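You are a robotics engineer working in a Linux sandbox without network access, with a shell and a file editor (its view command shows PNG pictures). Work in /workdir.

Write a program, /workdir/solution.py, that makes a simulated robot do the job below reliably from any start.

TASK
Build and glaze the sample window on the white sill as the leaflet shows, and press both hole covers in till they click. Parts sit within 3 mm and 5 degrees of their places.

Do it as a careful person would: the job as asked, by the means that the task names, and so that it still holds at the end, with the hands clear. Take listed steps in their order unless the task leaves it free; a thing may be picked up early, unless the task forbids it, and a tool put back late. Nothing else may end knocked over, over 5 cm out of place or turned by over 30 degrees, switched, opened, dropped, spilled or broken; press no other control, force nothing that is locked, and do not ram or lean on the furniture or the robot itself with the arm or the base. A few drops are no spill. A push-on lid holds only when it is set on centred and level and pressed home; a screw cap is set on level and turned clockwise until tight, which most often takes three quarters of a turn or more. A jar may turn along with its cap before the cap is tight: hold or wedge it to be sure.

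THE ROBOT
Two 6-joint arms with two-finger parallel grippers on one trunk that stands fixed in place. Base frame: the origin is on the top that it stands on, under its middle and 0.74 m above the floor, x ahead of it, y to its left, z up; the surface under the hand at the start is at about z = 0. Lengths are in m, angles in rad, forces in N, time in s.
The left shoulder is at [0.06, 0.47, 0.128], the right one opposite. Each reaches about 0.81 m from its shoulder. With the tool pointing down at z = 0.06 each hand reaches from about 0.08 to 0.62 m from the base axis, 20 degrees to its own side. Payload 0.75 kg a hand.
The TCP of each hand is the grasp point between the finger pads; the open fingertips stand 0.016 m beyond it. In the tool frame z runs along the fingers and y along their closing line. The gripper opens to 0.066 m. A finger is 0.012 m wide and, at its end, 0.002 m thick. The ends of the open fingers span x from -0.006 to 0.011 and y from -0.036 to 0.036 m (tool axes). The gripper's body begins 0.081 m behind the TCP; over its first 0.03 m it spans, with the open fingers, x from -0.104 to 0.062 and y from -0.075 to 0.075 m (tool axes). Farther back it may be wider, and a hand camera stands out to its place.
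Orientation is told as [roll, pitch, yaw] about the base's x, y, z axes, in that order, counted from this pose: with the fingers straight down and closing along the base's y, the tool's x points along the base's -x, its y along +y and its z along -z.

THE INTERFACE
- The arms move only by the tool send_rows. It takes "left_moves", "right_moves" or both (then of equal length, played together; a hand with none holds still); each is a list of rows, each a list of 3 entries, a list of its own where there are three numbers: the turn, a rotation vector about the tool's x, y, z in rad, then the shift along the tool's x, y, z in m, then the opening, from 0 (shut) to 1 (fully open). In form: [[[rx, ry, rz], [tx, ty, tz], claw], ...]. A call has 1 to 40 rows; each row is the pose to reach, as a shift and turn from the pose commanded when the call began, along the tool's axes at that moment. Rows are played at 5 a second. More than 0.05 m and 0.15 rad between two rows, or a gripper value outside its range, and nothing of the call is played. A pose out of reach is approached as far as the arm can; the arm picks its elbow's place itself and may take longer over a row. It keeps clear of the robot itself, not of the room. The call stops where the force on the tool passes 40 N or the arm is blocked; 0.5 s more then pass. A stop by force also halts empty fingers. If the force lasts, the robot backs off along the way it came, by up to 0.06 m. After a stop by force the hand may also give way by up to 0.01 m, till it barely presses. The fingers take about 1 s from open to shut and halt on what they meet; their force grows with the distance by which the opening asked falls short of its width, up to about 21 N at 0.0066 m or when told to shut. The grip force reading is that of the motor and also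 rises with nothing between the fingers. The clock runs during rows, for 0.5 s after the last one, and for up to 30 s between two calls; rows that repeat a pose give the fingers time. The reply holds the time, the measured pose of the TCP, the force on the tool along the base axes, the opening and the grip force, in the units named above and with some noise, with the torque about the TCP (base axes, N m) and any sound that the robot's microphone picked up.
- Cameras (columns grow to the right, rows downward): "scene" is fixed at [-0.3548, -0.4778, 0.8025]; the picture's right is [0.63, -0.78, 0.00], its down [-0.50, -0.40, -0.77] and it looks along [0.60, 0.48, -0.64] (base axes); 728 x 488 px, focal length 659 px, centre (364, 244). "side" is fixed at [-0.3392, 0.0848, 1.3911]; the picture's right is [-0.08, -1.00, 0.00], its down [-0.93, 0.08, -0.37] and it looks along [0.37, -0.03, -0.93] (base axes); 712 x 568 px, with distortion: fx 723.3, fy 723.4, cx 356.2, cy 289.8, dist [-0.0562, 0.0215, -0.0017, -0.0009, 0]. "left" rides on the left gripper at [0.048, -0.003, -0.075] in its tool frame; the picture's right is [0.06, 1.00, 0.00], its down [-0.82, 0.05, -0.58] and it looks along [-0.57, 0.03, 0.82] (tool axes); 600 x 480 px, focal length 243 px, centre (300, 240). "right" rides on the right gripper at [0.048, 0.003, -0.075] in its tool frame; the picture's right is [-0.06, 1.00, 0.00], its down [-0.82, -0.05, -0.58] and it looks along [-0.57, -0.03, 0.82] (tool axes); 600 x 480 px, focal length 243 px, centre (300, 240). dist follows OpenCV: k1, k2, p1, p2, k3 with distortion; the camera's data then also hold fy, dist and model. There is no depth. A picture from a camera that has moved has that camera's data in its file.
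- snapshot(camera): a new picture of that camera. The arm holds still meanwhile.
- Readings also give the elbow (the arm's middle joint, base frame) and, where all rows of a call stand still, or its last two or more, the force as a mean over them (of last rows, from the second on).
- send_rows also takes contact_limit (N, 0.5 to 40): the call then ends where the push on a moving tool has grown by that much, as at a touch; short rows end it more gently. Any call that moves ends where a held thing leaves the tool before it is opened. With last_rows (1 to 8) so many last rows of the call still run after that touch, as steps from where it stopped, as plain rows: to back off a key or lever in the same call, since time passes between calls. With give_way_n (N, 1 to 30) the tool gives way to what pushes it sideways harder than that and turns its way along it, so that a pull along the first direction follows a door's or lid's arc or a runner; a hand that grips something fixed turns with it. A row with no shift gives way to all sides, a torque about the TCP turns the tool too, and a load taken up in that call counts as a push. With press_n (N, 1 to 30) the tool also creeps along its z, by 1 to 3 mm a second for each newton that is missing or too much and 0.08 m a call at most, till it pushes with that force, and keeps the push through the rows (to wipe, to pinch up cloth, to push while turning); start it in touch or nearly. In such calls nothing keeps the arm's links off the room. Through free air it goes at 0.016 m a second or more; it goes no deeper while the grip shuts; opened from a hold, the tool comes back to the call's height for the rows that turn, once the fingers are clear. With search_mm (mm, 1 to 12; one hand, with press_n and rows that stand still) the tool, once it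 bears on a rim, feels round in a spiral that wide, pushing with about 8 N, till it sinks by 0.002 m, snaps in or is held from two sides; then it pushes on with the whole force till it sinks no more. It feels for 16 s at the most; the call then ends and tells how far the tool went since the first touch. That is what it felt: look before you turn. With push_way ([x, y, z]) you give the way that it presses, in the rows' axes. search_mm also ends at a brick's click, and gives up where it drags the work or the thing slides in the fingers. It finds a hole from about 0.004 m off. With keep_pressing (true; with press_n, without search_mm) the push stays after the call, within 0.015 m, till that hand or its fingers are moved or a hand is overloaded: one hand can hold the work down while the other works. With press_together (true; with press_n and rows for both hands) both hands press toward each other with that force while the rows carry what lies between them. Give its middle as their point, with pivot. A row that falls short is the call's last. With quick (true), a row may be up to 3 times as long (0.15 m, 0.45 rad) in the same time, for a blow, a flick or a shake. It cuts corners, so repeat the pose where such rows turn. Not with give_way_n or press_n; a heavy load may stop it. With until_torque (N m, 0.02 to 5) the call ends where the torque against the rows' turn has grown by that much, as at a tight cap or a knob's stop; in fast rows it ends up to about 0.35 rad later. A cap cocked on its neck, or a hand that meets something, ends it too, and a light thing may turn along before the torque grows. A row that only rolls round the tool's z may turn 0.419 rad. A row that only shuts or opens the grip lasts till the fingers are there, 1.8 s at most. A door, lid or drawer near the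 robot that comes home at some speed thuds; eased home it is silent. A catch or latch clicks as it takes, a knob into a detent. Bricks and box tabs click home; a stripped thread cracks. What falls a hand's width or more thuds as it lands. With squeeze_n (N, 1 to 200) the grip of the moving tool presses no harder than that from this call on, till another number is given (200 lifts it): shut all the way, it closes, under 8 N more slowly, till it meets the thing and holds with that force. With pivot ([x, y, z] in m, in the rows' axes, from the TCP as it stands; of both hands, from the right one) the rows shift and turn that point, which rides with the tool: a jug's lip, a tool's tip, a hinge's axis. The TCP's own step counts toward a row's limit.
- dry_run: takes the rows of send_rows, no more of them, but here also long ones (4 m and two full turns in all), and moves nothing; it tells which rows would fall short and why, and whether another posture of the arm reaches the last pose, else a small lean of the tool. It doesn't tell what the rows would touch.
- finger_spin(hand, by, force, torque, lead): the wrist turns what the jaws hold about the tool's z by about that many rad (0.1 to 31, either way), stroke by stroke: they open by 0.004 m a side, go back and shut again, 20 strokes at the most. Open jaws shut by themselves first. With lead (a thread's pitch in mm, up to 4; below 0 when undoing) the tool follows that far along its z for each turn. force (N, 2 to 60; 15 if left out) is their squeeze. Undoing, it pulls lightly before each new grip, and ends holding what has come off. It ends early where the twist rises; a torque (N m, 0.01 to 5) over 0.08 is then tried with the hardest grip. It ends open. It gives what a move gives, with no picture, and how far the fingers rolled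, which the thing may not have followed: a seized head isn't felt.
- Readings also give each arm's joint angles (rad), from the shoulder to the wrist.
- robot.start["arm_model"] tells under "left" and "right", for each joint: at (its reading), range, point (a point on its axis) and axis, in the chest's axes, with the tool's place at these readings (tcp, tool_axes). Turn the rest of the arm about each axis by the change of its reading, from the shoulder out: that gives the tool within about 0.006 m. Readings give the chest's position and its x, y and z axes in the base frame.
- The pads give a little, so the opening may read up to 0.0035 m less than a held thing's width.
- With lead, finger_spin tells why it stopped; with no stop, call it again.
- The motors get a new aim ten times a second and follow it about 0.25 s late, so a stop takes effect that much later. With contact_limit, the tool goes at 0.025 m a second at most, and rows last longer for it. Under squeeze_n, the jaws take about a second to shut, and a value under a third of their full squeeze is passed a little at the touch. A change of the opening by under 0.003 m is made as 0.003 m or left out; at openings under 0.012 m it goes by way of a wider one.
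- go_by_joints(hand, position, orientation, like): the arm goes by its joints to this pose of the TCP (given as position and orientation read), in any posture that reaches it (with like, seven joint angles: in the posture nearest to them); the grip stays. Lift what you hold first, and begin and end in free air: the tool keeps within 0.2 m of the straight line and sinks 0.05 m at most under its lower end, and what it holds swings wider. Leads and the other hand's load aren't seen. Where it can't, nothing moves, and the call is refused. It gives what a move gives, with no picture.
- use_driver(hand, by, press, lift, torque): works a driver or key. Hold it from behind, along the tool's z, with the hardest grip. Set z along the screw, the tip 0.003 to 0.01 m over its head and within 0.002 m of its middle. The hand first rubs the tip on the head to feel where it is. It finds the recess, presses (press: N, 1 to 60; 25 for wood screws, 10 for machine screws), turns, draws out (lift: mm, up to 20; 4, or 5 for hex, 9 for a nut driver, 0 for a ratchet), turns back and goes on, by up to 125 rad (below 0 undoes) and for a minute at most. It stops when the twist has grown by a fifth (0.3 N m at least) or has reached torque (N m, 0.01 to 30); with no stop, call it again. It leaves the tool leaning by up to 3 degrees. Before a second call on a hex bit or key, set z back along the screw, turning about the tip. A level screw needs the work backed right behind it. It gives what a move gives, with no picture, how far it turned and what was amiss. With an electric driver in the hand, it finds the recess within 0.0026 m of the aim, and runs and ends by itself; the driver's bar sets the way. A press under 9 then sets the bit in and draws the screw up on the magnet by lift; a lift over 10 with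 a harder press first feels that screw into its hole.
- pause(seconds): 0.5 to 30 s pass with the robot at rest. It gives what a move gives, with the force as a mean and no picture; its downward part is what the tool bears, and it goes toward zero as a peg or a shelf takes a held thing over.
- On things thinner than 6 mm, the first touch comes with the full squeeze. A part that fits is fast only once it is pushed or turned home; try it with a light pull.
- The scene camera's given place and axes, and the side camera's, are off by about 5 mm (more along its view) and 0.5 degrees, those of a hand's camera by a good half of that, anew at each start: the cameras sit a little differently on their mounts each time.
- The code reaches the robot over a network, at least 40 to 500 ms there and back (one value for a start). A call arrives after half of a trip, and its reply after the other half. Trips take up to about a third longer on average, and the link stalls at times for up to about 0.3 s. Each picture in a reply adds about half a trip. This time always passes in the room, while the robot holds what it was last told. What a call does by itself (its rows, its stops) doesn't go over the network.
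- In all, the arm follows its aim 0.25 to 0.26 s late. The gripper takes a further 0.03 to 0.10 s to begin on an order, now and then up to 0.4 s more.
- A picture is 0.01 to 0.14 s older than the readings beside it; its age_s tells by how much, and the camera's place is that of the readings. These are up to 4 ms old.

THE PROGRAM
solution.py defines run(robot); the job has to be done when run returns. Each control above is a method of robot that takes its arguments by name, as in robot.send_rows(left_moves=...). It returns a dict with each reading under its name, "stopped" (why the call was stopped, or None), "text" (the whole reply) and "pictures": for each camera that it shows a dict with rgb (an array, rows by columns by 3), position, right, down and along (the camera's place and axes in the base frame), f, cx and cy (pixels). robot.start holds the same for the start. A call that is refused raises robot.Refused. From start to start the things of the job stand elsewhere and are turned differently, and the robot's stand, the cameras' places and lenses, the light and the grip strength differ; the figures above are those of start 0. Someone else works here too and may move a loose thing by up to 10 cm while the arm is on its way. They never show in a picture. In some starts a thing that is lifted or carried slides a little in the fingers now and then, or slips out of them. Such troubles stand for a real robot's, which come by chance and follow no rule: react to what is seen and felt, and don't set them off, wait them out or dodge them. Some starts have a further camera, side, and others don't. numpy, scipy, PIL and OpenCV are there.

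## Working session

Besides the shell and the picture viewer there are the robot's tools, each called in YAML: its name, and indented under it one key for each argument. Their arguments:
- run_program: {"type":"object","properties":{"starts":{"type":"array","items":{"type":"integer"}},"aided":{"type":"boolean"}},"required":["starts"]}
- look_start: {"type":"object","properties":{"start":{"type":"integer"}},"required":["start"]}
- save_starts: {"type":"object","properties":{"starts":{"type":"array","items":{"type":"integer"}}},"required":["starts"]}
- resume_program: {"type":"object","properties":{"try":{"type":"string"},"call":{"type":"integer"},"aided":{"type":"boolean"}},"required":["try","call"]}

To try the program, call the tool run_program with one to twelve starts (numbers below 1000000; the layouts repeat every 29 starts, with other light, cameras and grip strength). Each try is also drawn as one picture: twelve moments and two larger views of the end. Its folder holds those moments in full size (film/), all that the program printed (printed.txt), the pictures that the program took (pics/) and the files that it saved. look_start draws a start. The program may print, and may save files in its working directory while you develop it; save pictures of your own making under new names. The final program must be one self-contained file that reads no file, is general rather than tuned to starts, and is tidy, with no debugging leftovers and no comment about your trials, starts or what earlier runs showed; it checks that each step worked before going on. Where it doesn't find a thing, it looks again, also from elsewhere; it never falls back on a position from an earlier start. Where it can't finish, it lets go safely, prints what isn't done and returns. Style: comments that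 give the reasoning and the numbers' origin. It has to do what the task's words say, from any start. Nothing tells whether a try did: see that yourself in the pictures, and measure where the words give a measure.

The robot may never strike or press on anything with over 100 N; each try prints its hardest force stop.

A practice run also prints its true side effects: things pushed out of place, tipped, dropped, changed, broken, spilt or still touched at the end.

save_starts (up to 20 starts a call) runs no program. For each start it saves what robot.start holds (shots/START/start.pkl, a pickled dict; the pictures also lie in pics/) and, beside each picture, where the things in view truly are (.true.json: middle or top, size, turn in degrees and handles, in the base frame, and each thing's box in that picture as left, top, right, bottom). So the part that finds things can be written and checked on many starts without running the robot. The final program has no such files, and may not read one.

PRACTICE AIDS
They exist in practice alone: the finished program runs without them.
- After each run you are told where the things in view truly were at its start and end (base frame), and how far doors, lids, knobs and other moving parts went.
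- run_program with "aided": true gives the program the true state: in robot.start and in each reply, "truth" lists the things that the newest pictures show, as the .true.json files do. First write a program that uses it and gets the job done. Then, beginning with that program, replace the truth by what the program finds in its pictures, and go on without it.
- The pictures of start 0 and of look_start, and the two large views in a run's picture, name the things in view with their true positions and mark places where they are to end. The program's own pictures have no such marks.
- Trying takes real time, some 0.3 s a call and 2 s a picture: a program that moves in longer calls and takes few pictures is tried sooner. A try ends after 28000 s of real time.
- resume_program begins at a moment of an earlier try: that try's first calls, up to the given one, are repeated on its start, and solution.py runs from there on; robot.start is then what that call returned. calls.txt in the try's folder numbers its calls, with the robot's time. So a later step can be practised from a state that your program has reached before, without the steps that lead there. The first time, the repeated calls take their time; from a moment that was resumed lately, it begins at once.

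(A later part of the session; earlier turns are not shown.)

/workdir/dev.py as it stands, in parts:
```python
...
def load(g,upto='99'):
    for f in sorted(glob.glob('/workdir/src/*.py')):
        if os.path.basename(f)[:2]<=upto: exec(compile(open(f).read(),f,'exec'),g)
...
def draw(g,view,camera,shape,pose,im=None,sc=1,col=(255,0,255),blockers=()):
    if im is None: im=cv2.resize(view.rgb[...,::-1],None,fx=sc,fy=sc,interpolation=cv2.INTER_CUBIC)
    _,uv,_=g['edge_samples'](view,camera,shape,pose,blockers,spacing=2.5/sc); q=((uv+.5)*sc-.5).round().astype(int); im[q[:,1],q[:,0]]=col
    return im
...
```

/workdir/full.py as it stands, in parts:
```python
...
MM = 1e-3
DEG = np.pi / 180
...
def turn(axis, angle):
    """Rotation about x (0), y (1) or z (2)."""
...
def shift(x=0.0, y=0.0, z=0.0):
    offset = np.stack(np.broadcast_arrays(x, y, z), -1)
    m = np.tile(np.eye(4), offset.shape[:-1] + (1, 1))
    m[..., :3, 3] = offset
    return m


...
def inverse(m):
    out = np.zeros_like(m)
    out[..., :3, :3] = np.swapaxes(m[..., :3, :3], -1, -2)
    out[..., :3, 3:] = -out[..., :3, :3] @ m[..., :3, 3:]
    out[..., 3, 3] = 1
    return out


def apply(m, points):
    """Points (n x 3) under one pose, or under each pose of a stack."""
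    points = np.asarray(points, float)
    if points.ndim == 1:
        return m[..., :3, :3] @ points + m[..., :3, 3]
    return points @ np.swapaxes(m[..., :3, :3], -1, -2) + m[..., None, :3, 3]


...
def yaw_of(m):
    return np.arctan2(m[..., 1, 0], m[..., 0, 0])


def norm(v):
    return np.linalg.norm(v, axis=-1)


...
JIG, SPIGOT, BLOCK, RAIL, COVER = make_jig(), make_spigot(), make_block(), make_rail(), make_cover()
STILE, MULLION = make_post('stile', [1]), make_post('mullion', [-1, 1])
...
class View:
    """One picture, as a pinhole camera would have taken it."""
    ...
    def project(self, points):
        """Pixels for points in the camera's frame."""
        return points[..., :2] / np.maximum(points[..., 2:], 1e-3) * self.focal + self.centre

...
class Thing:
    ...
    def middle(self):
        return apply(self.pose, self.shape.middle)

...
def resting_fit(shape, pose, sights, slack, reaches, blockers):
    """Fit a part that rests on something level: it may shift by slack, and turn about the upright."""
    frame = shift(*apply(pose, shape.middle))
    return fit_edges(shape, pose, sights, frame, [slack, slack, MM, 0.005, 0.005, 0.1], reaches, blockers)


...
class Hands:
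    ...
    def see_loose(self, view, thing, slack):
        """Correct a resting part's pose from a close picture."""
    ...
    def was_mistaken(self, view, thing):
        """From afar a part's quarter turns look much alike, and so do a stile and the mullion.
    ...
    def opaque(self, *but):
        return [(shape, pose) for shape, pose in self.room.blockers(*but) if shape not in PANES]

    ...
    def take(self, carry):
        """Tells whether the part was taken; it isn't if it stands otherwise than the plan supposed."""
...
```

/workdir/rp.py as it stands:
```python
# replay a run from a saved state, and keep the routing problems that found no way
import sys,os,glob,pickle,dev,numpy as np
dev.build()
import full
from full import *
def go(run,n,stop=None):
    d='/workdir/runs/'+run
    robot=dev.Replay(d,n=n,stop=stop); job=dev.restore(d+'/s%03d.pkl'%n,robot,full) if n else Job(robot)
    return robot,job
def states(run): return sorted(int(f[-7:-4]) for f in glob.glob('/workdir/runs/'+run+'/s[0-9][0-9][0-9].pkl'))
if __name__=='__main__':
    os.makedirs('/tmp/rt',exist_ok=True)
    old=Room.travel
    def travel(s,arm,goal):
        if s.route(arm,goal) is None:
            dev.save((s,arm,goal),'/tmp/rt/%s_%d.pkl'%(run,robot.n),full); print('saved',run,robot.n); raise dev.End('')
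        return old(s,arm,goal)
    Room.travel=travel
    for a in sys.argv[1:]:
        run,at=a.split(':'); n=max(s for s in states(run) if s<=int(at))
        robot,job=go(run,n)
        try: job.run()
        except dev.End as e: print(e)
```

```bash
cd /workdir && cat src/70_survey.py; sed -n 110,306p src/30_vision.py
```

```text
# ---------------------------------------------------------------------------
# Finding the things
# ---------------------------------------------------------------------------

class Survey:
    """Calibrates the arms and finds everything on the table."""

    def __init__(self, room):
        self.room = room
        self.views = []
        self.jig, self.leaflet = Thing(JIG, fixed=True), Thing(LEAFLET, fixed=True)
        self.rack, self.tray = Thing(RACK, fixed=True), Thing(TRAY, fixed=True)
        self.parts = [Thing(place.shape) for place in window()]
        room.things += [self.jig, self.leaflet, self.rack, self.tray] + self.parts
        self.calibration = None

    def first_look(self):
        """The sill and the leaflet, roughly, from where the cameras are at the start."""
        room = self.room
        pictures = room.link.readings['pictures']
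        hands = [View(pictures[arm.side], arm) for arm in room.arms]
        views = hands + [View(pictures[name]) for name in ('scene', 'side') if name in pictures]
        self.jig.pose, _ = flat_search(views, JIG, np.arange(0.16, 0.46, 0.008), np.arange(-0.25, 0.25, 0.012),
                                       np.arange(-3, 4) * 0.1, [0.005, 0.008, 0.05])
        self.calibration = Calibration(room.arms, self.jig)
        for view in hands:
            self.calibration.see_fingers(view)
        self.find_leaflet(views)

    def find_leaflet(self, views):
        self.leaflet.pose, _ = flat_search(views, LEAFLET, np.arange(0.33, 0.65, 0.01), np.arange(-0.3, 0.3, 0.02),
                                           np.arange(-4, 5) * 0.08, [0.008, 0.015, 0.05])

    def refit_leaflet(self):
        """White parts in front of the leaflet make it seem nearer than it is; its outline doesn't."""
        first = self.leaflet.pose
        self.find_leaflet(self.views)
        sights = [(view, view.pose) for view in self.views]
        starts = [self.leaflet.pose, first] + [self.leaflet.pose @ shift(x) for x in np.arange(0.02, 0.11, 0.02)]
        fit = best_fit((fit_edges(LEAFLET, start, sights, start, [0.01, 0.01, MM, 0.003, 0.003, 0.05],
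                                  (12, 9, 6, 4, 3, 2)) for start in starts), 0.65)
        if fit.merit > FAINT_FIT:
            self.leaflet.pose = fit.pose

    def calibrate(self, arm):
        """Pictures of the sill; if too few of them show it clearly, more from further off."""
        side = np.sign(arm.shoulder[1])
        # Along the sill toward the arm, distance, yaw and pitch: the joints' offsets can only
        # be told apart from postures that differ in all of them.
        postures = ((0.10, 0.25, 0, 0), (0.14, 0.22, -90, 20), (0.02, 0.2, -75, -20),
                    (0.12, 0.2, 20, -25), (0.17, 0.19, 90, 0), (0.08, 0.21, 150, 15))
        for extra in (0, 0.04, 0.08):
            for along, distance, yaw, pitch in postures:
                target = apply(self.jig.pose, [0, side * along, SILL_TOP * MM])
                views = (self.room.look_at(arm, target, distance + extra + further, TRAVEL_FLOOR, but=[self.jig],
                                           yaw=side * yaw * DEG, pitch=pitch * DEG) for further in (0, 0.03, 0.06))
                view = next(filter(None, views), None)
                if view:
                    self.views.append(view)
                    self.calibration.see_fingers(view)
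                    self.calibration.see_sill(view)
            if self.calibration.count(arm) >= 4:
                return
        raise Hopeless(f'the {arm.side} hand does not see the sill clearly')

    def sweep(self, arm, turned=0, distance=0.34):
        """Pictures from high up that cover the arm's half of the table from two directions."""
        side = np.sign(arm.shoulder[1])
        views = [self.room.look_at(arm, [x, side * y, 0], distance, TRAVEL_FLOOR, yaw=side * (yaw + turned) * DEG,
                                   but=self.room.things)
                 for x, y, yaw in ((0.1, 0.1, 120), (0.05, 0.28, 0), (0.22, 0.27, 0), (0.42, 0.15, -20),
                                   (0.52, 0.38, 0), (0.32, 0.46, -30), (0.38, 0.36, -90))]
        return list(filter(None, views))

    def look_round(self, arm, point, turned):
        """Pictures from three sides of what lies under point, and of the table there."""
        below = self.room.obstacles()
        top = below[(norm(below[:, :2] - point[:2]) < 0.03) & (below[:, 2] < point[2] + 0.01), 2].max(initial=0)
        views = [self.room.look_at(arm, [*point[:2], z], 0.27 - z / 2, TRAVEL_FLOOR, yaw=(yaw + turned) * DEG,
                                   but=self.room.things)
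                 for z in ([top, 0] if top > 0.08 else [0]) for yaw in (-120, 0, 120)]
        return list(filter(None, views))

    def missing(self, *shapes):
        return [part for part in self.parts if part.pose is None and (not shapes or part.shape in shapes)]

    def search(self, views, upright=True):
        """Look for the missing parts in these pictures, the large ones first: a small part's
        colours also fit inside a large one."""
        finder = Finder(self.room, views)
        if self.rack.pose is None:
            finder.find([self.rack])
        if self.missing(*PANES) and self.rack.pose is not None:
            finder.find_panes(self.missing(*PANES), self.rack)
        if self.tray.pose is None:
            finder.find([self.tray])
        for shapes in ([BLUE_PANE], [RAIL], [STILE, MULLION], [BLOCK], [SPIGOT], [COVER]):
            if self.missing(*shapes):
                finder.find(self.missing(*shapes), upright)

    def run(self):
        self.first_look()
        for arm in self.room.arms:
            self.room.park(self.room.other(arm))
            self.calibrate(arm)
            self.views += self.sweep(arm)
        self.refit_leaflet()
        self.search(self.views)
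        self.views = []

    def find_missing(self):
        """Look again for what was not found, was moved or has fallen: round where it was last
        seen, then there with the other hand, then over the whole table from new directions."""
        room, views = self.room, []
        for effort in range(4):
            if not self.missing():
                return
            lost = [part for part in self.missing() if part.last_seen is not None]
            if effort < 2 and lost:
                arm = sorted(room.arms, key=lambda a: norm((a.shoulder - lost[0].last_seen)[:2]))[effort]
                room.park(room.other(arm))
                views += self.look_round(arm, lost[0].last_seen, 60 * effort)
            elif effort >= 2:
                for arm in room.arms:
                    room.park(room.other(arm))
                    views += self.sweep(arm, turned=(90, -60)[effort - 2], distance=0.3)
            if views:
                self.search(views, upright=not lost)
                for part in lost:
                    if part.shape not in PANES:
                        Finder(room, views).find_fallen(part)
                    elif part.pose is None:
                        Finder(room, views).find_leaning(part, self.rack)
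        if self.missing():
            raise Hopeless(f'the {self.missing()[0].shape.name} is nowhere to be seen')

def hidden(points, eye, boxes, shrink=0.15 * MM):
    """Whether the line from each point to the eye passes through one of the boxes."""
    way = eye - points
    way = np.where(np.abs(way) < 1e-9, 1e-9, way)[:, None]
    a = (boxes[None, :, :, 0] + shrink - points[:, None]) / way
    b = (boxes[None, :, :, 1] - shrink - points[:, None]) / way
    enter, leave = np.minimum(a, b).max(2), np.maximum(a, b).min(2)
    return ((leave > enter) & (leave > 0) & (enter < 1)).any(1)


def blocked(points, eye, blockers):
    """Whether other things, given as (shape, pose), stand between the points and the eye."""
    out = np.zeros(len(points), bool)
    for shape, pose in blockers:
        back = inverse(pose)
        out |= hidden(apply(back, points), apply(back, eye), shape.bulk, -0.5 * MM)
    return out


def colour_score(view, shape, poses, keep=slice(None)):
    """For poses in the camera's frame: the share of marks in the right colour less the share
    in a wrong one. Marks that can't be seen count for nothing."""
    rows, columns, seen = view.pixels(apply(poses, shape.marks[keep]))
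    return (seen * (view.classes[shape.colours[keep], rows, columns] / 127.5 - 1)).mean(-1)


def climb(score, start, spread, rounds=7, count=250):
    """Maximise a rough score by sampling ever closer round the best tenth of the samples."""
    random = np.random.default_rng(0)
    middle, spread = np.array(start, float), np.array(spread, float)
    for _ in range(rounds):
        tries = middle + spread * random.standard_normal((count, len(middle)))
        tries[0] = middle
        best = tries[np.argsort(-score(tries))[:count // 10]]
        middle, spread = best.mean(0), 0.75 * best.std(0) + 0.25 * spread
    return middle, float(score(middle[None])[0])


# ---------------------------------------------------------------------------
# Fitting a shape's edges to pictures
# ---------------------------------------------------------------------------

def outline_edges(view, shape, pose):
    """The shape's own edges, and the outlines that its round pieces have in this view,
    where a nearer one doesn't hide them."""
    edges, earlier = [shape.edges], []
    for body in sorted(shape.bodies, key=lambda corners: norm(apply(pose, corners.mean(0)))):
        uv = view.project(apply(pose, body)).astype(np.float32)
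        hull = cv2.convexHull(uv, returnPoints=False)[:, 0]
        pairs = np.stack([hull, np.roll(hull, -1)], 1)
        keep = [all(cv2.pointPolygonTest(other, tuple(map(float, uv[pair].mean(0))), True) < -0.5
                    for other in earlier) for pair in pairs]
        edges.append(body[pairs[keep]])
        earlier.append(uv[hull])
    return np.concatenate(edges)


def edge_samples(view, camera, shape, pose, blockers=(), spacing=4.0):
    """Visible points on the shape's edges, with their pixels and the edges' normals there."""
    seen_as = inverse(camera) @ pose
    edges = outline_edges(view, shape, seen_as)
    way = edges[:, 1] - edges[:, 0]
    ends = [np.clip(view.project(apply(seen_as, edges[:, i])), -300, 900) for i in (0, 1)]
    counts = np.maximum((norm(ends[1] - ends[0]) / spacing).round().astype(int), 1)
    edge = np.repeat(np.arange(len(edges)), counts)
    along = (np.arange(len(edge)) - np.repeat(np.cumsum(counts) - counts, counts) + 0.5) / counts[edge]
    points, way = edges[edge, 0] + along[:, None] * way[edge], way[edge]
    keep = view.pixels(apply(seen_as, points))[2]
    points, way = points[keep], way[keep]
    keep = ~hidden(points, inverse(seen_as)[:3, 3], shape.solids)
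    points, way = points[keep], way[keep]
    keep = ~blocked(apply(pose, points), camera[:3, 3], [*blockers, *view.blockers])
    points, way = points[keep], way[keep]
    uv = view.project(apply(seen_as, points))
    step = view.project(apply(seen_as, points + 1e-3 * way)) - uv
    return points, uv, np.stack([-step[:, 1], step[:, 0]], 1) / (norm(step)[:, None] + 1e-12)


def cross_sections(tone, uv, normals, reach):
    """The picture's slope across each edge, in half pixels from -reach to reach."""
    steps = np.arange(-reach - 1, reach + 1.01, 0.5)
    tangents = normals[:, ::-1] * [1, -1]
    section = 0
    for aside in (-1.5, -0.5, 0.5, 1.5):
        at = (uv[:, None] + steps[:, None] * normals[:, None] + aside * tangents[:, None]).astype(np.float32)
        section = section + cv2.remap(tone, at[..., 0], at[..., 1], cv2.INTER_CUBIC,
                                      borderMode=cv2.BORDER_REPLICATE) / 4
    return steps[1:-1], section[:, 2:] - section[:, :-2]


def best_peak(steps, slope, reach):
    """Offset and strength of the strongest slope, with nearer ones preferred."""
    inner = slope[:, 1:-1]
    peak = (inner >= slope[:, :-2]) & (inner > slope[:, 2:]) & (inner > 3)      # 3: above the grain
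    merit = np.where(peak, np.sqrt(np.abs(inner)) * np.exp(-0.5 * (steps[1:-1] / (0.7 * reach)) ** 2), 0)
    i, j = np.arange(len(slope)), merit.argmax(1) + 1
    a, b, c = slope[i, j - 1], slope[i, j], slope[i, j + 1]
    offset = steps[j] + np.clip(0.25 * (a - c) / np.minimum(a - 2 * b + c, -1e-6), -0.5, 0.5)
    return offset, np.where(merit.max(1) > 0, b, 0)


def twist_jacobian(view, frame, points, normals):
    """Pixels along the normals for a twist about frame (its pose in the camera's frame)."""
    depth = points[:, 2:]
    pull = np.hstack([normals / depth, -(normals * points[:, :2]).sum(1)[:, None] / depth ** 2]) * view.focal
    return np.hstack([pull @ frame[:3, :3], np.cross(points - frame[:3, 3], pull) @ frame[:3, :3]])


class Fit:
    """pose; information about a twist in the fit's frame; hits: for each picture, how well each
    of the edges' samples was found there (0 to 1)."""

    def __init__(self, pose, information, hits):
        self.pose, self.information = pose, information
        counts, found = np.array([[len(some), some.sum()] for some in hits]).reshape(-1, 2).T
        # A near picture that shows a part end on must not outvote one that shows it from the side.
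        votes = np.minimum(counts, 60)
        self.support = (votes * found / counts).sum() / max(votes.sum(), 1)
        self.found = found.sum()
        self.merit = self.support * min(self.found / 14, 1)     # a few samples prove nothing
        self.gain = self.found - 0.35 * counts.sum()            # beyond what chance would find
        self.worth = self.gain * self.merit                     # for poses that show unlike outlines


def fit_edges(shape, pose, sights, frame, sigma, reaches=(6, 4, 3, 2), blockers=()):
    """Move the pose till the shape's edges lie on the pictures' edges.

    sights are (view, camera pose). The pose is expected to be right to sigma, as a twist about
    frame. Each round searches reach pixels to both sides of every edge."""
    prior = np.diag(1 / np.asarray(sigma, float) ** 2)
    held, twist = inverse(frame) @ pose, np.zeros(6)
    for reach in reaches:
        matches = []
        for view, camera in sights:
            points, uv, normals = edge_samples(view, camera, shape, pose, blockers)
            if len(points):
                steps, slope = cross_sections(view.tone, uv, normals, reach)
                offset, strength = best_peak(steps, np.sqrt((slope ** 2).mean(2)), reach)
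                matches.append((view, inverse(camera), points, uv + offset[:, None] * normals, normals, strength))
        if not matches:
            return Fit(pose, np.zeros((6, 6)), [])
        strength = np.concatenate([m[5] for m in matches])
        for _ in range(4):
            moved = frame @ shift(*twist[:3])
            jacobian, misses = [], []
            for view, back, points, goal, normals, _ in matches:
                seen = apply(back @ pose, points)
                jacobian.append(twist_jacobian(view, back @ moved, seen, normals))
                misses.append(((view.project(seen) - goal) * normals).sum(1))
            jacobian, misses = np.vstack(jacobian), np.concatenate(misses)
            # Neighbouring samples err alike, so each counts as if it were good to reach / 2 pixels.
            weight = np.minimum(strength / 12, 1) / (1 + (4 * misses / reach) ** 2) * (2 / reach) ** 2
            information = jacobian.T @ (jacobian * weight[:, None])
            twist = twist - np.linalg.solve(information + prior, jacobian.T @ (weight * misses) + prior @ twist)
            pose = frame @ from_twist(twist) @ held
    hits = np.minimum(strength / 8, 1) * np.exp(-0.5 * (misses / 0.7) ** 2)
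    return Fit(pose, information, np.split(hits, np.cumsum([len(m[2]) for m in matches[:-1]], dtype=int)))


def best_fit(fits, enough=1.0):
    return best_of(fits, lambda fit: fit.merit, enough)[0]


def fit_mount(view, mount):
    """The camera's true place on the hand, from where the dark, open fingers show."""
    edges = []
    for side in (-1, 1):
        near, far, inner, outer = finger_corners(view.gap, side)
        # Each edge runs so that its normal points away from the finger.
        edges += [pair[::side] for pair in ((near, far), (far, inner), (outer, near))]
    points = np.vstack([np.linspace(a, b, int(norm(b - a) / MM) + 2)[1:-1] for a, b in edges])
    ways = np.vstack([np.tile(b - a, (int(norm(b - a) / MM), 1)) for a, b in edges])
    tone = view.tone.mean(2)
    # For the wide search the brightness is capped, which leaves the fingers' outline as the
    # only strong edge.
    capped = np.minimum(tone, np.median(tone[~view.free]) + 55)
    prior = np.diag(1 / np.array([2.5 * MM] * 3 + [0.004] * 3) ** 2)    # the stated mounting errors
    twist = np.zeros(6)
    for reach in (20, 14, 10, 6, 4, 3, 2, 2):
        back = from_twist(twist) @ inverse(mount)
        uv = view.project(apply(back, points))
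        step = view.project(apply(back, points + 1e-3 * ways)) - uv
        normals = np.stack([-step[:, 1], step[:, 0]], 1) / norm(step)[:, None]
        sections = cross_sections(capped if reach > 3 else tone, uv, normals, reach)
        offset, strength = best_peak(*sections, 10 * reach)
        strength = strength * ((uv > 3) & (uv < view.size - 4)).all(1)
        goal = uv + offset[:, None] * normals
        for _ in range(3):
            seen = apply(from_twist(twist) @ inverse(mount), points)
            misses = ((view.project(seen) - goal) * normals).sum(1)
            jacobian = twist_jacobian(view, np.eye(4), seen, normals)
            weight = np.minimum(strength / 12, 1) / (1 + (4 * misses / reach) ** 2) * (2 / reach) ** 2
            information = jacobian.T @ (jacobian * weight[:, None])
            twist = twist - np.linalg.solve(information + prior, jacobian.T @ (weight * misses) + prior @ twist)
    hits = (strength > 6) & (np.abs(misses) < 0.7)
    return Fit(mount @ inverse(from_twist(twist)), information / 10 + prior, [hits])
```

```bash
cd /workdir && cat > mk1.py <<'EOF'
# worths of stile and mullion on the looping pictures of 052_start2082
import sys,json,glob,dev,numpy as np,cv2
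import rp
from full import *
import full
def pic(run,n):
    f=glob.glob('/workdir/runs/%s/pics/%03d_*.png'%(run,n))[0]; d=json.load(open(f[:-4]+'.json')); d['rgb']=cv2.imread(f)[...,::-1].copy(); return d,f[:-4].split('_')[-1]
robot,job=rp.go('053_start2082',294)
posts=[t for t in job.room.things if t.shape in(STILE,MULLION) and not t.fixed]
print([(t.shape.name,(t.middle()*1e3).round()) for t in posts])
tiles=[]
for n in (294,297,299,301,303,305,307):
    d,side=pic('052_start2082',n); arm=job.room.arms[side=='right']; v=View(d,arm)
    t=min(posts,key=lambda t:norm(t.middle()-v.pose[:3,3])); sights=[(v,v.pose)]; bl=job.hands.opaque(t)
    out=[]
    for sh in(STILE,MULLION):
        pose=t.pose
        starts=pose@shift(*t.shape.middle)@turn(2,np.arange(4)*np.pi/2)@shift(*-t.shape.middle)
        fits=[resting_fit(sh,s,sights,4*MM,(9,6,4,3,2),bl) for s in starts]
        out.append('%s %s'%(sh.name,' '.join('%.0f(%.2f)'%(f.worth,f.support) for f in fits)))
        b=max(fits,key=lambda f:f.worth)
        if n in(297,299):
            im=dev.draw(vars(full),v,v.pose,sh,b.pose,sc=3,blockers=bl); c=(v.project(apply(inverse(v.pose),apply(b.pose,[0,0,.09])))*3).astype(int)
            raw=cv2.resize(v.rgb[...,::-1],None,fx=3,fy=3,interpolation=cv2.INTER_CUBIC)
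            crop=lambda i:cv2.getRectSubPix(i,(420,520),(float(c[0]),float(c[1])))
            if sh is STILE: tiles.append(crop(raw))
            tiles.append(crop(im))
    print(n,side,(t.middle()*1e3).round(),' | '.join(out))
cv2.imwrite('v/mk1.png',np.vstack([np.hstack(tiles[:3]),np.hstack(tiles[3:])]))
EOF
python mk1.py
```

```text
[('stile', array([ 323., -526.,   53.])), ('mullion', array([ 458., -253.,   54.]))]Traceback (most recent call last):
  File "/workdir/mk1.py", line 13, in <module>
    d,side=pic('052_start2082',n); arm=job.room.arms[side=='right']; v=View(d,arm)
           ~~~^^^^^^^^^^^^^^^^^^^
  File "/workdir/mk1.py", line 7, in pic
    f=glob.glob('/workdir/runs/%s/pics/%03d_*.png'%(run,n))[0]; d=json.load(open(f[:-4]+'.json')); d['rgb']=cv2.imread(f)[...,::-1].copy(); return d,f[:-4].split('_')[-1]
      ~~~~~~~~~~~~~~~~~~~~~~~~~~~~~~~~~~~~~~~~~~~~~~~~~~~~~^^^
IndexError: list index out of range
```

```bash
cd /workdir && ls runs/052_start2082/pics | grep png | tail -24 | tr '\n' ' '; sed -i 's/for n in (294,297,299,301,303,305,307):/NS=[int(f.split("\/")[-1][:3]) for f in sorted(glob.glob("runs\/052_start2082\/pics\/*.png"))][-13:]\nfor n in NS:/; s/if n in(297,299)/if n in NS[-2:]/' mk1.py && python mk1.py
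```

```text
288_right.png 293_right.png 298_right.png 305_right.png 309_left.png 313_left.png 318_left.png 320_left.png 324_left.png 326_left.png 328_left.png 332_left.png 335_right.png 337_right.png 339_right.png 342_right.png 344_right.png 346_right.png 348_right.png 350_right.png 352_right.png 354_right.png 357_right.png 359_right.png [('stile', array([ 323., -526.,   53.])), ('mullion', array([ 458., -253.,   54.]))]
332 left [ 458. -253.   54.] stile 26(0.77) 6(0.45) 50(0.86) 19(0.68) | mullion 68(0.95) 6(0.45) 68(0.95) 6(0.45)
335 right [ 323. -526.   53.] stile 16(0.50) 1(0.36) 79(0.79) -1(0.33) | mullion -0(0.35) -3(0.31) 53(0.66) -5(0.28)
337 right [ 458. -253.   54.] stile 52(0.73) 1(0.37) 84(0.82) 2(0.37) | mullion 103(0.84) -6(0.26) 103(0.84) -6(0.26)
339 right [ 323. -526.   53.] stile 16(0.50) 0(0.35) 85(0.80) -4(0.27) | mullion -3(0.31) -7(0.25) 56(0.67) -4(0.29)
342 right [ 458. -253.   54.] stile 54(0.73) 5(0.41) 98(0.86) 3(0.39) | mullion 113(0.87) -7(0.24) 113(0.87) -7(0.24)
344 right [ 323. -526.   53.] stile 14(0.48) 1(0.36) 87(0.80) -1(0.33) | mullion -3(0.31) -0(0.35) 57(0.67) -5(0.28)
346 right [ 458. -253.   54.] stile 56(0.74) 6(0.42) 98(0.87) 3(0.38) | mullion 114(0.87) -6(0.26) 114(0.87) -6(0.26)
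348 right [ 323. -526.   53.] stile 15(0.49) 1(0.36) 89(0.81) -1(0.34) | mullion -3(0.31) -1(0.33) 59(0.67) -5(0.29)
350 right [ 458. -253.   54.] stile 53(0.73) 5(0.41) 97(0.86) 4(0.40) | mullion 114(0.87) 2(0.37) 114(0.87) 2(0.37)
352 right [ 323. -526.   53.] stile 15(0.49) 0(0.35) 82(0.79) -1(0.33) | mullion -1(0.34) -6(0.26) 57(0.67) -5(0.29)
354 right [ 458. -253.   54.] stile 56(0.74) 5(0.41) 101(0.87) 3(0.39) | mullion 119(0.89) -1(0.34) 119(0.89) -1(0.34)
357 right [ 323. -526.   53.] stile 16(0.50) -3(0.31) 86(0.80) -5(0.27) | mullion -4(0.30) -7(0.24) 56(0.67) -5(0.29)
359 right [ 458. -253.   54.] stile 55(0.74) 6(0.42) 102(0.88) 5(0.41) | mullion 117(0.88) -0(0.35) 117(0.88) -0(0.35)
```

```bash
cd /workdir && cat > mk2.py <<'EOF'
# replay take()'s look sequence on the looping pictures of 052_start2082
import sys,json,glob,dev,numpy as np,cv2
import rp
from full import *
import full
def pic(run,n):
    f=glob.glob('/workdir/runs/%s/pics/%03d_*.png'%(run,n))[0]; d=json.load(open(f[:-4]+'.json')); d['rgb']=cv2.imread(f)[...,::-1].copy(); return d,f[:-4].split('_')[-1]
robot,job=rp.go('053_start2082',294)
stile,mull=[[t for t in job.room.things if t.shape is s and not t.fixed][0] for s in(STILE,MULLION)]
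old=full.resting_fit; LOG=[]
def rf(shape,pose,*a,**k):
    f=old(shape,pose,*a,**k); LOG.append('%s%.0f'%(shape.name[0],f.worth)); return f
full.resting_fit=rf
show=lambda t:'%s yaw %.0f'%((t.middle()*1e3).round(1),yaw_of(t.pose)/DEG)
for n in (335,337,339,342,344,346,348,350,352):
    d,side=pic('052_start2082',n); v=View(d,job.room.arms[1])
    if norm((stile.middle()-v.pose[:3,3])[:2])>.12: print(n,'picture of the other post'); continue
    a=show(stile); LOG.clear(); job.hands.see_loose(v,stile,6*MM); b=show(stile); l=' '.join(LOG); LOG.clear()
    r=job.hands.was_mistaken(v,stile); print(n,a,'->',b,l,'|',r,' '.join(LOG),'| stile',show(stile))
EOF
python mk2.py; grep -n "STILE\|MULLION" src/20_shapes.py; grep -n "def resting_fit" -A14 src/65_find.py
```

```text
335 [ 322.8 -525.7   52.9] yaw -1 -> [ 328.8 -525.5   53.4] yaw 0 s15 s16 s15 s-3 s-5 | True s16 s-1 s-2 s-4 m53 m-2 m-5 m-6 s16 | stile [ 462.7 -252.7   54.3] yaw 10
337 [ 462.7 -252.7   54.3] yaw 10 -> [ 463.6 -252.5   53.9] yaw 11 s52 | True s53 s3 s10 s2 m104 m-5 m2 m-5 s53 | stile [ 328.6 -525.9   53.7] yaw 0
339 [ 328.6 -525.9   53.7] yaw 0 -> [ 329.1 -525.4   54.1] yaw 0 s16 s3 s15 s3 s2 | True s16 s-1 s-1 s-4 m57 m-2 m-3 m-7 s16 | stile [ 463.6 -252.9   53.9] yaw 10
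342 [ 463.6 -252.9   53.9] yaw 10 -> [ 463.5 -253.    53.7] yaw 10 s59 | True s59 s3 s14 s3 m113 m-1 m4 m-6 s59 | stile [ 329.1 -525.4   54.3] yaw 0
344 [ 329.1 -525.4   54.3] yaw 0 -> [ 329.2 -525.7   54.2] yaw 0 s16 s4 s15 s0 s5 | True s16 s-1 s0 s-3 m58 m-2 m-3 m-7 s16 | stile [ 463.6 -253.    53.7] yaw 10
346 [ 463.6 -253.    53.7] yaw 10 -> [ 463.7 -252.9   53.8] yaw 10 s57 | True s58 s5 s16 s5 m118 m-4 m4 m-0 s58 | stile [ 329.2 -525.8   54.2] yaw -0
348 [ 329.2 -525.8   54.2] yaw -0 -> [ 329.1 -525.7   54.3] yaw 0 s20 s6 s16 s4 s2 | True s20 s2 s4 s-3 m59 m1 m0 m-7 s20 | stile [ 463.8 -252.9   53.8] yaw 10
350 [ 463.8 -252.9   53.8] yaw 10 -> [ 463.8 -252.9   53.8] yaw 10 s55 | True s55 s3 s14 s3 m114 m-1 m3 m-6 s55 | stile [ 329.1 -525.8   54.4] yaw -0
352 [ 329.1 -525.8   54.4] yaw -0 -> [ 329.2 -525.5   54.2] yaw 0 s19 s3 s16 s4 s1 | True s20 s-0 s4 s-3 m58 m-6 m-0 m-4 s20 | stile [ 463.9 -252.8   53.7] yaw 10
245:STILE, MULLION = make_post('stile', [1]), make_post('mullion', [-1, 1])
34:def resting_fit(shape, pose, sights, slack, reaches, blockers):
35-    """Fit a part that rests on something level: it may shift by slack, and turn about the upright."""
36-    frame = shift(*apply(pose, shape.middle))
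37-    return fit_edges(shape, pose, sights, frame, [slack, slack, MM, 0.005, 0.005, 0.1], reaches, blockers)
38-
39-
40-def turned_fit(shape, pose, sights, blockers):
41-    """The best fit of the part's quarter turns, which its colours can't tell apart. If none is
42-    clear, places round about and the turns between are tried too."""
43-    def best(at, turns, steps):
44-        middle = shift(*apply(at, shape.middle))
45-        starts = [flat_pose(0, 0, yaw_of(at)) @ shift(*step) @ flat_pose(0, 0, -yaw_of(at))
46-                  @ middle @ turn(2, angle) @ inverse(middle) @ at for angle in turns for step in steps]
47-        return max((resting_fit(shape, start, sights, 4 * MM, (7, 5, 3, 2, 2), blockers) for start in starts),
48-                   key=lambda fit: fit.gain)
```

View /workdir/v/mk1.png

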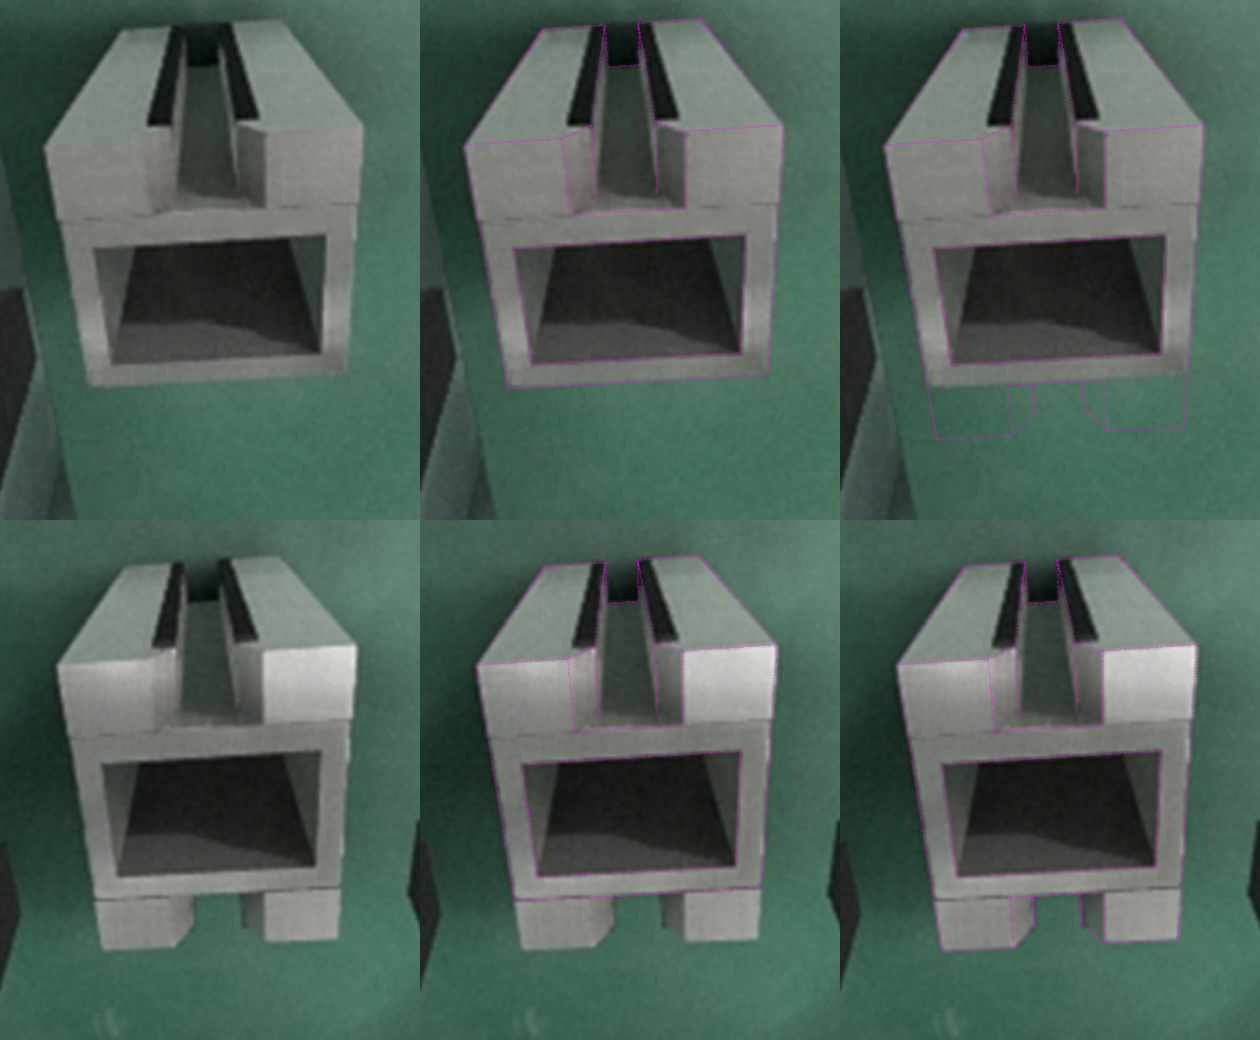

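```bash
cd /workdir && python - <<'EOF'
from full import *
for s in (SPIGOT,BLOCK,STILE,MULLION,COVER): print(s.name,(s.middle*1e3).round(2))
EOF
sed -n 1,60p src/65_find.py; grep -n "clearness" src/*.py; grep -n "\.joints\b" src/*.py | grep -v "joints()"
```

```text
spigot [ 0.  0. 23.]
setting block [0. 0. 9.]
stile [ 4.35  0.   52.  ]
mullion [ 0.  0. 52.]
hole cover [0. 0. 8.]


# ---------------------------------------------------------------------------
# Finding loose parts in several pictures at once
# ---------------------------------------------------------------------------

def grounded(shape, pose):
    """The pose raised or lowered till the shape stands on the table."""
    outline = np.vstack(shape.bodies) if shape.bodies else shape.corners
    return shift(z=-apply(pose, outline)[:, 2].min()) @ pose


def resting(shape, axis=0, angle=0):
    """The shape tipped by angle (degrees) and set on the table, its middle over the origin."""
    return grounded(shape, turn(axis, angle * DEG) @ shift(*-shape.middle))


# How each part can come to rest, upright first. A cover on its side leans on its stem.
RESTS = {shape: [resting(shape)] + [resting(shape, *tip) for tip in tips] for shape, tips in {
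    SPIGOT: [(0, 90), (1, 90)],
    BLOCK: [(0, 90), (1, 90), (0, 180)],
    STILE: [(0, 90), (0, -90), (1, 90), (1, -90), (0, 180)],
    MULLION: [(0, 90), (1, 90), (0, 180)],
    RAIL: [(0, 90), (0, 180)],
    COVER: [(0, 180), (0, 90), (0, 57)],
    GREEN_PANE: [], BLUE_PANE: [], RACK: [], TRAY: []}.items()}
# How many of an upright part's quarter turns have to be told apart.
QUARTERS = {SPIGOT: 2, BLOCK: 2, MULLION: 2, RAIL: 1, COVER: 1, BLUE_PANE: 1, RACK: 2, TRAY: 1}
CUBE_TURNS = from_twist(np.pad(Rotation.create_group('O').as_rotvec(), ((0, 0), (3, 0))))
CLEAR_FIT, FAINT_FIT = 0.56, 0.42   # a true fit finds 0.55 to 0.9 of its edges, a false one about 0.35
FOOT_RADIUS = 0.115


def resting_fit(shape, pose, sights, slack, reaches, blockers):
    """Fit a part that rests on something level: it may shift by slack, and turn about the upright."""
    frame = shift(*apply(pose, shape.middle))
    return fit_edges(shape, pose, sights, frame, [slack, slack, MM, 0.005, 0.005, 0.1], reaches, blockers)


def turned_fit(shape, pose, sights, blockers):
    """The best fit of the part's quarter turns, which its colours can't tell apart. If none is
    clear, places round about and the turns between are tried too."""
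    def best(at, turns, steps):
        middle = shift(*apply(at, shape.middle))
        starts = [flat_pose(0, 0, yaw_of(at)) @ shift(*step) @ flat_pose(0, 0, -yaw_of(at))
                  @ middle @ turn(2, angle) @ inverse(middle) @ at for angle in turns for step in steps]
        return max((resting_fit(shape, start, sights, 4 * MM, (7, 5, 3, 2, 2), blockers) for start in starts),
                   key=lambda fit: fit.gain)

    quarters = np.arange(QUARTERS.get(shape, 4) if pose[2, 2] > 0.9 else 4) * np.pi / 2
    around = max(0.005, 0.12 * norm(shape.high - shape.middle)) * np.vstack([np.eye(2), -np.eye(2)])
    fit = best(pose, quarters, [(0, 0)])
    if 0.15 < fit.support < 0.65:
        fit = max(fit, best(pose, np.r_[quarters - 0.5, quarters + 0.5], [(0, 0)]), best(pose, quarters, around),
                  key=lambda f: f.gain)
    for _ in range(3 if fit.support > 0.25 else 0):
        moved = best(fit.pose, [0], around)
        if moved.gain < fit.gain + 0.03 * fit.found:
            break
        fit = moved
src/50_room.py:85:        self.clearness = 0.0    # the share of its edges that the last close pictures showed
src/90_hands.py:134:        thing.pose, thing.clearness = fit.pose, fit.merit
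src/90_hands.py:214:        if fit.merit < max(0.8 * thing.clearness, 0.45) or change(fit)[0] > 1:
src/90_hands.py:216:                                 max(0.95 * thing.clearness, 0.75))
src/90_hands.py:217:            if score < 0.75 * thing.clearness and not guided:
src/90_hands.py:221:        thing.clearness = (thing.clearness + fit.merit) / 2
src/30_vision.py:46:            self.joints, self.gap = arm.joints_for_camera(self.given), arm.gap
src/30_vision.py:54:        return forward(self.arm.shoulder, self.joints + self.arm.offsets) @ self.arm.mount
src/60_calib.py:62:                return (shift(*tries[:, 6:].T) @ forward(arm.shoulder, view.joints + arm.offsets + tries[:, :6])
src/60_calib.py:75:        self.sightings.append((arm, view.joints, inverse(camera) @ fit.pose,
```

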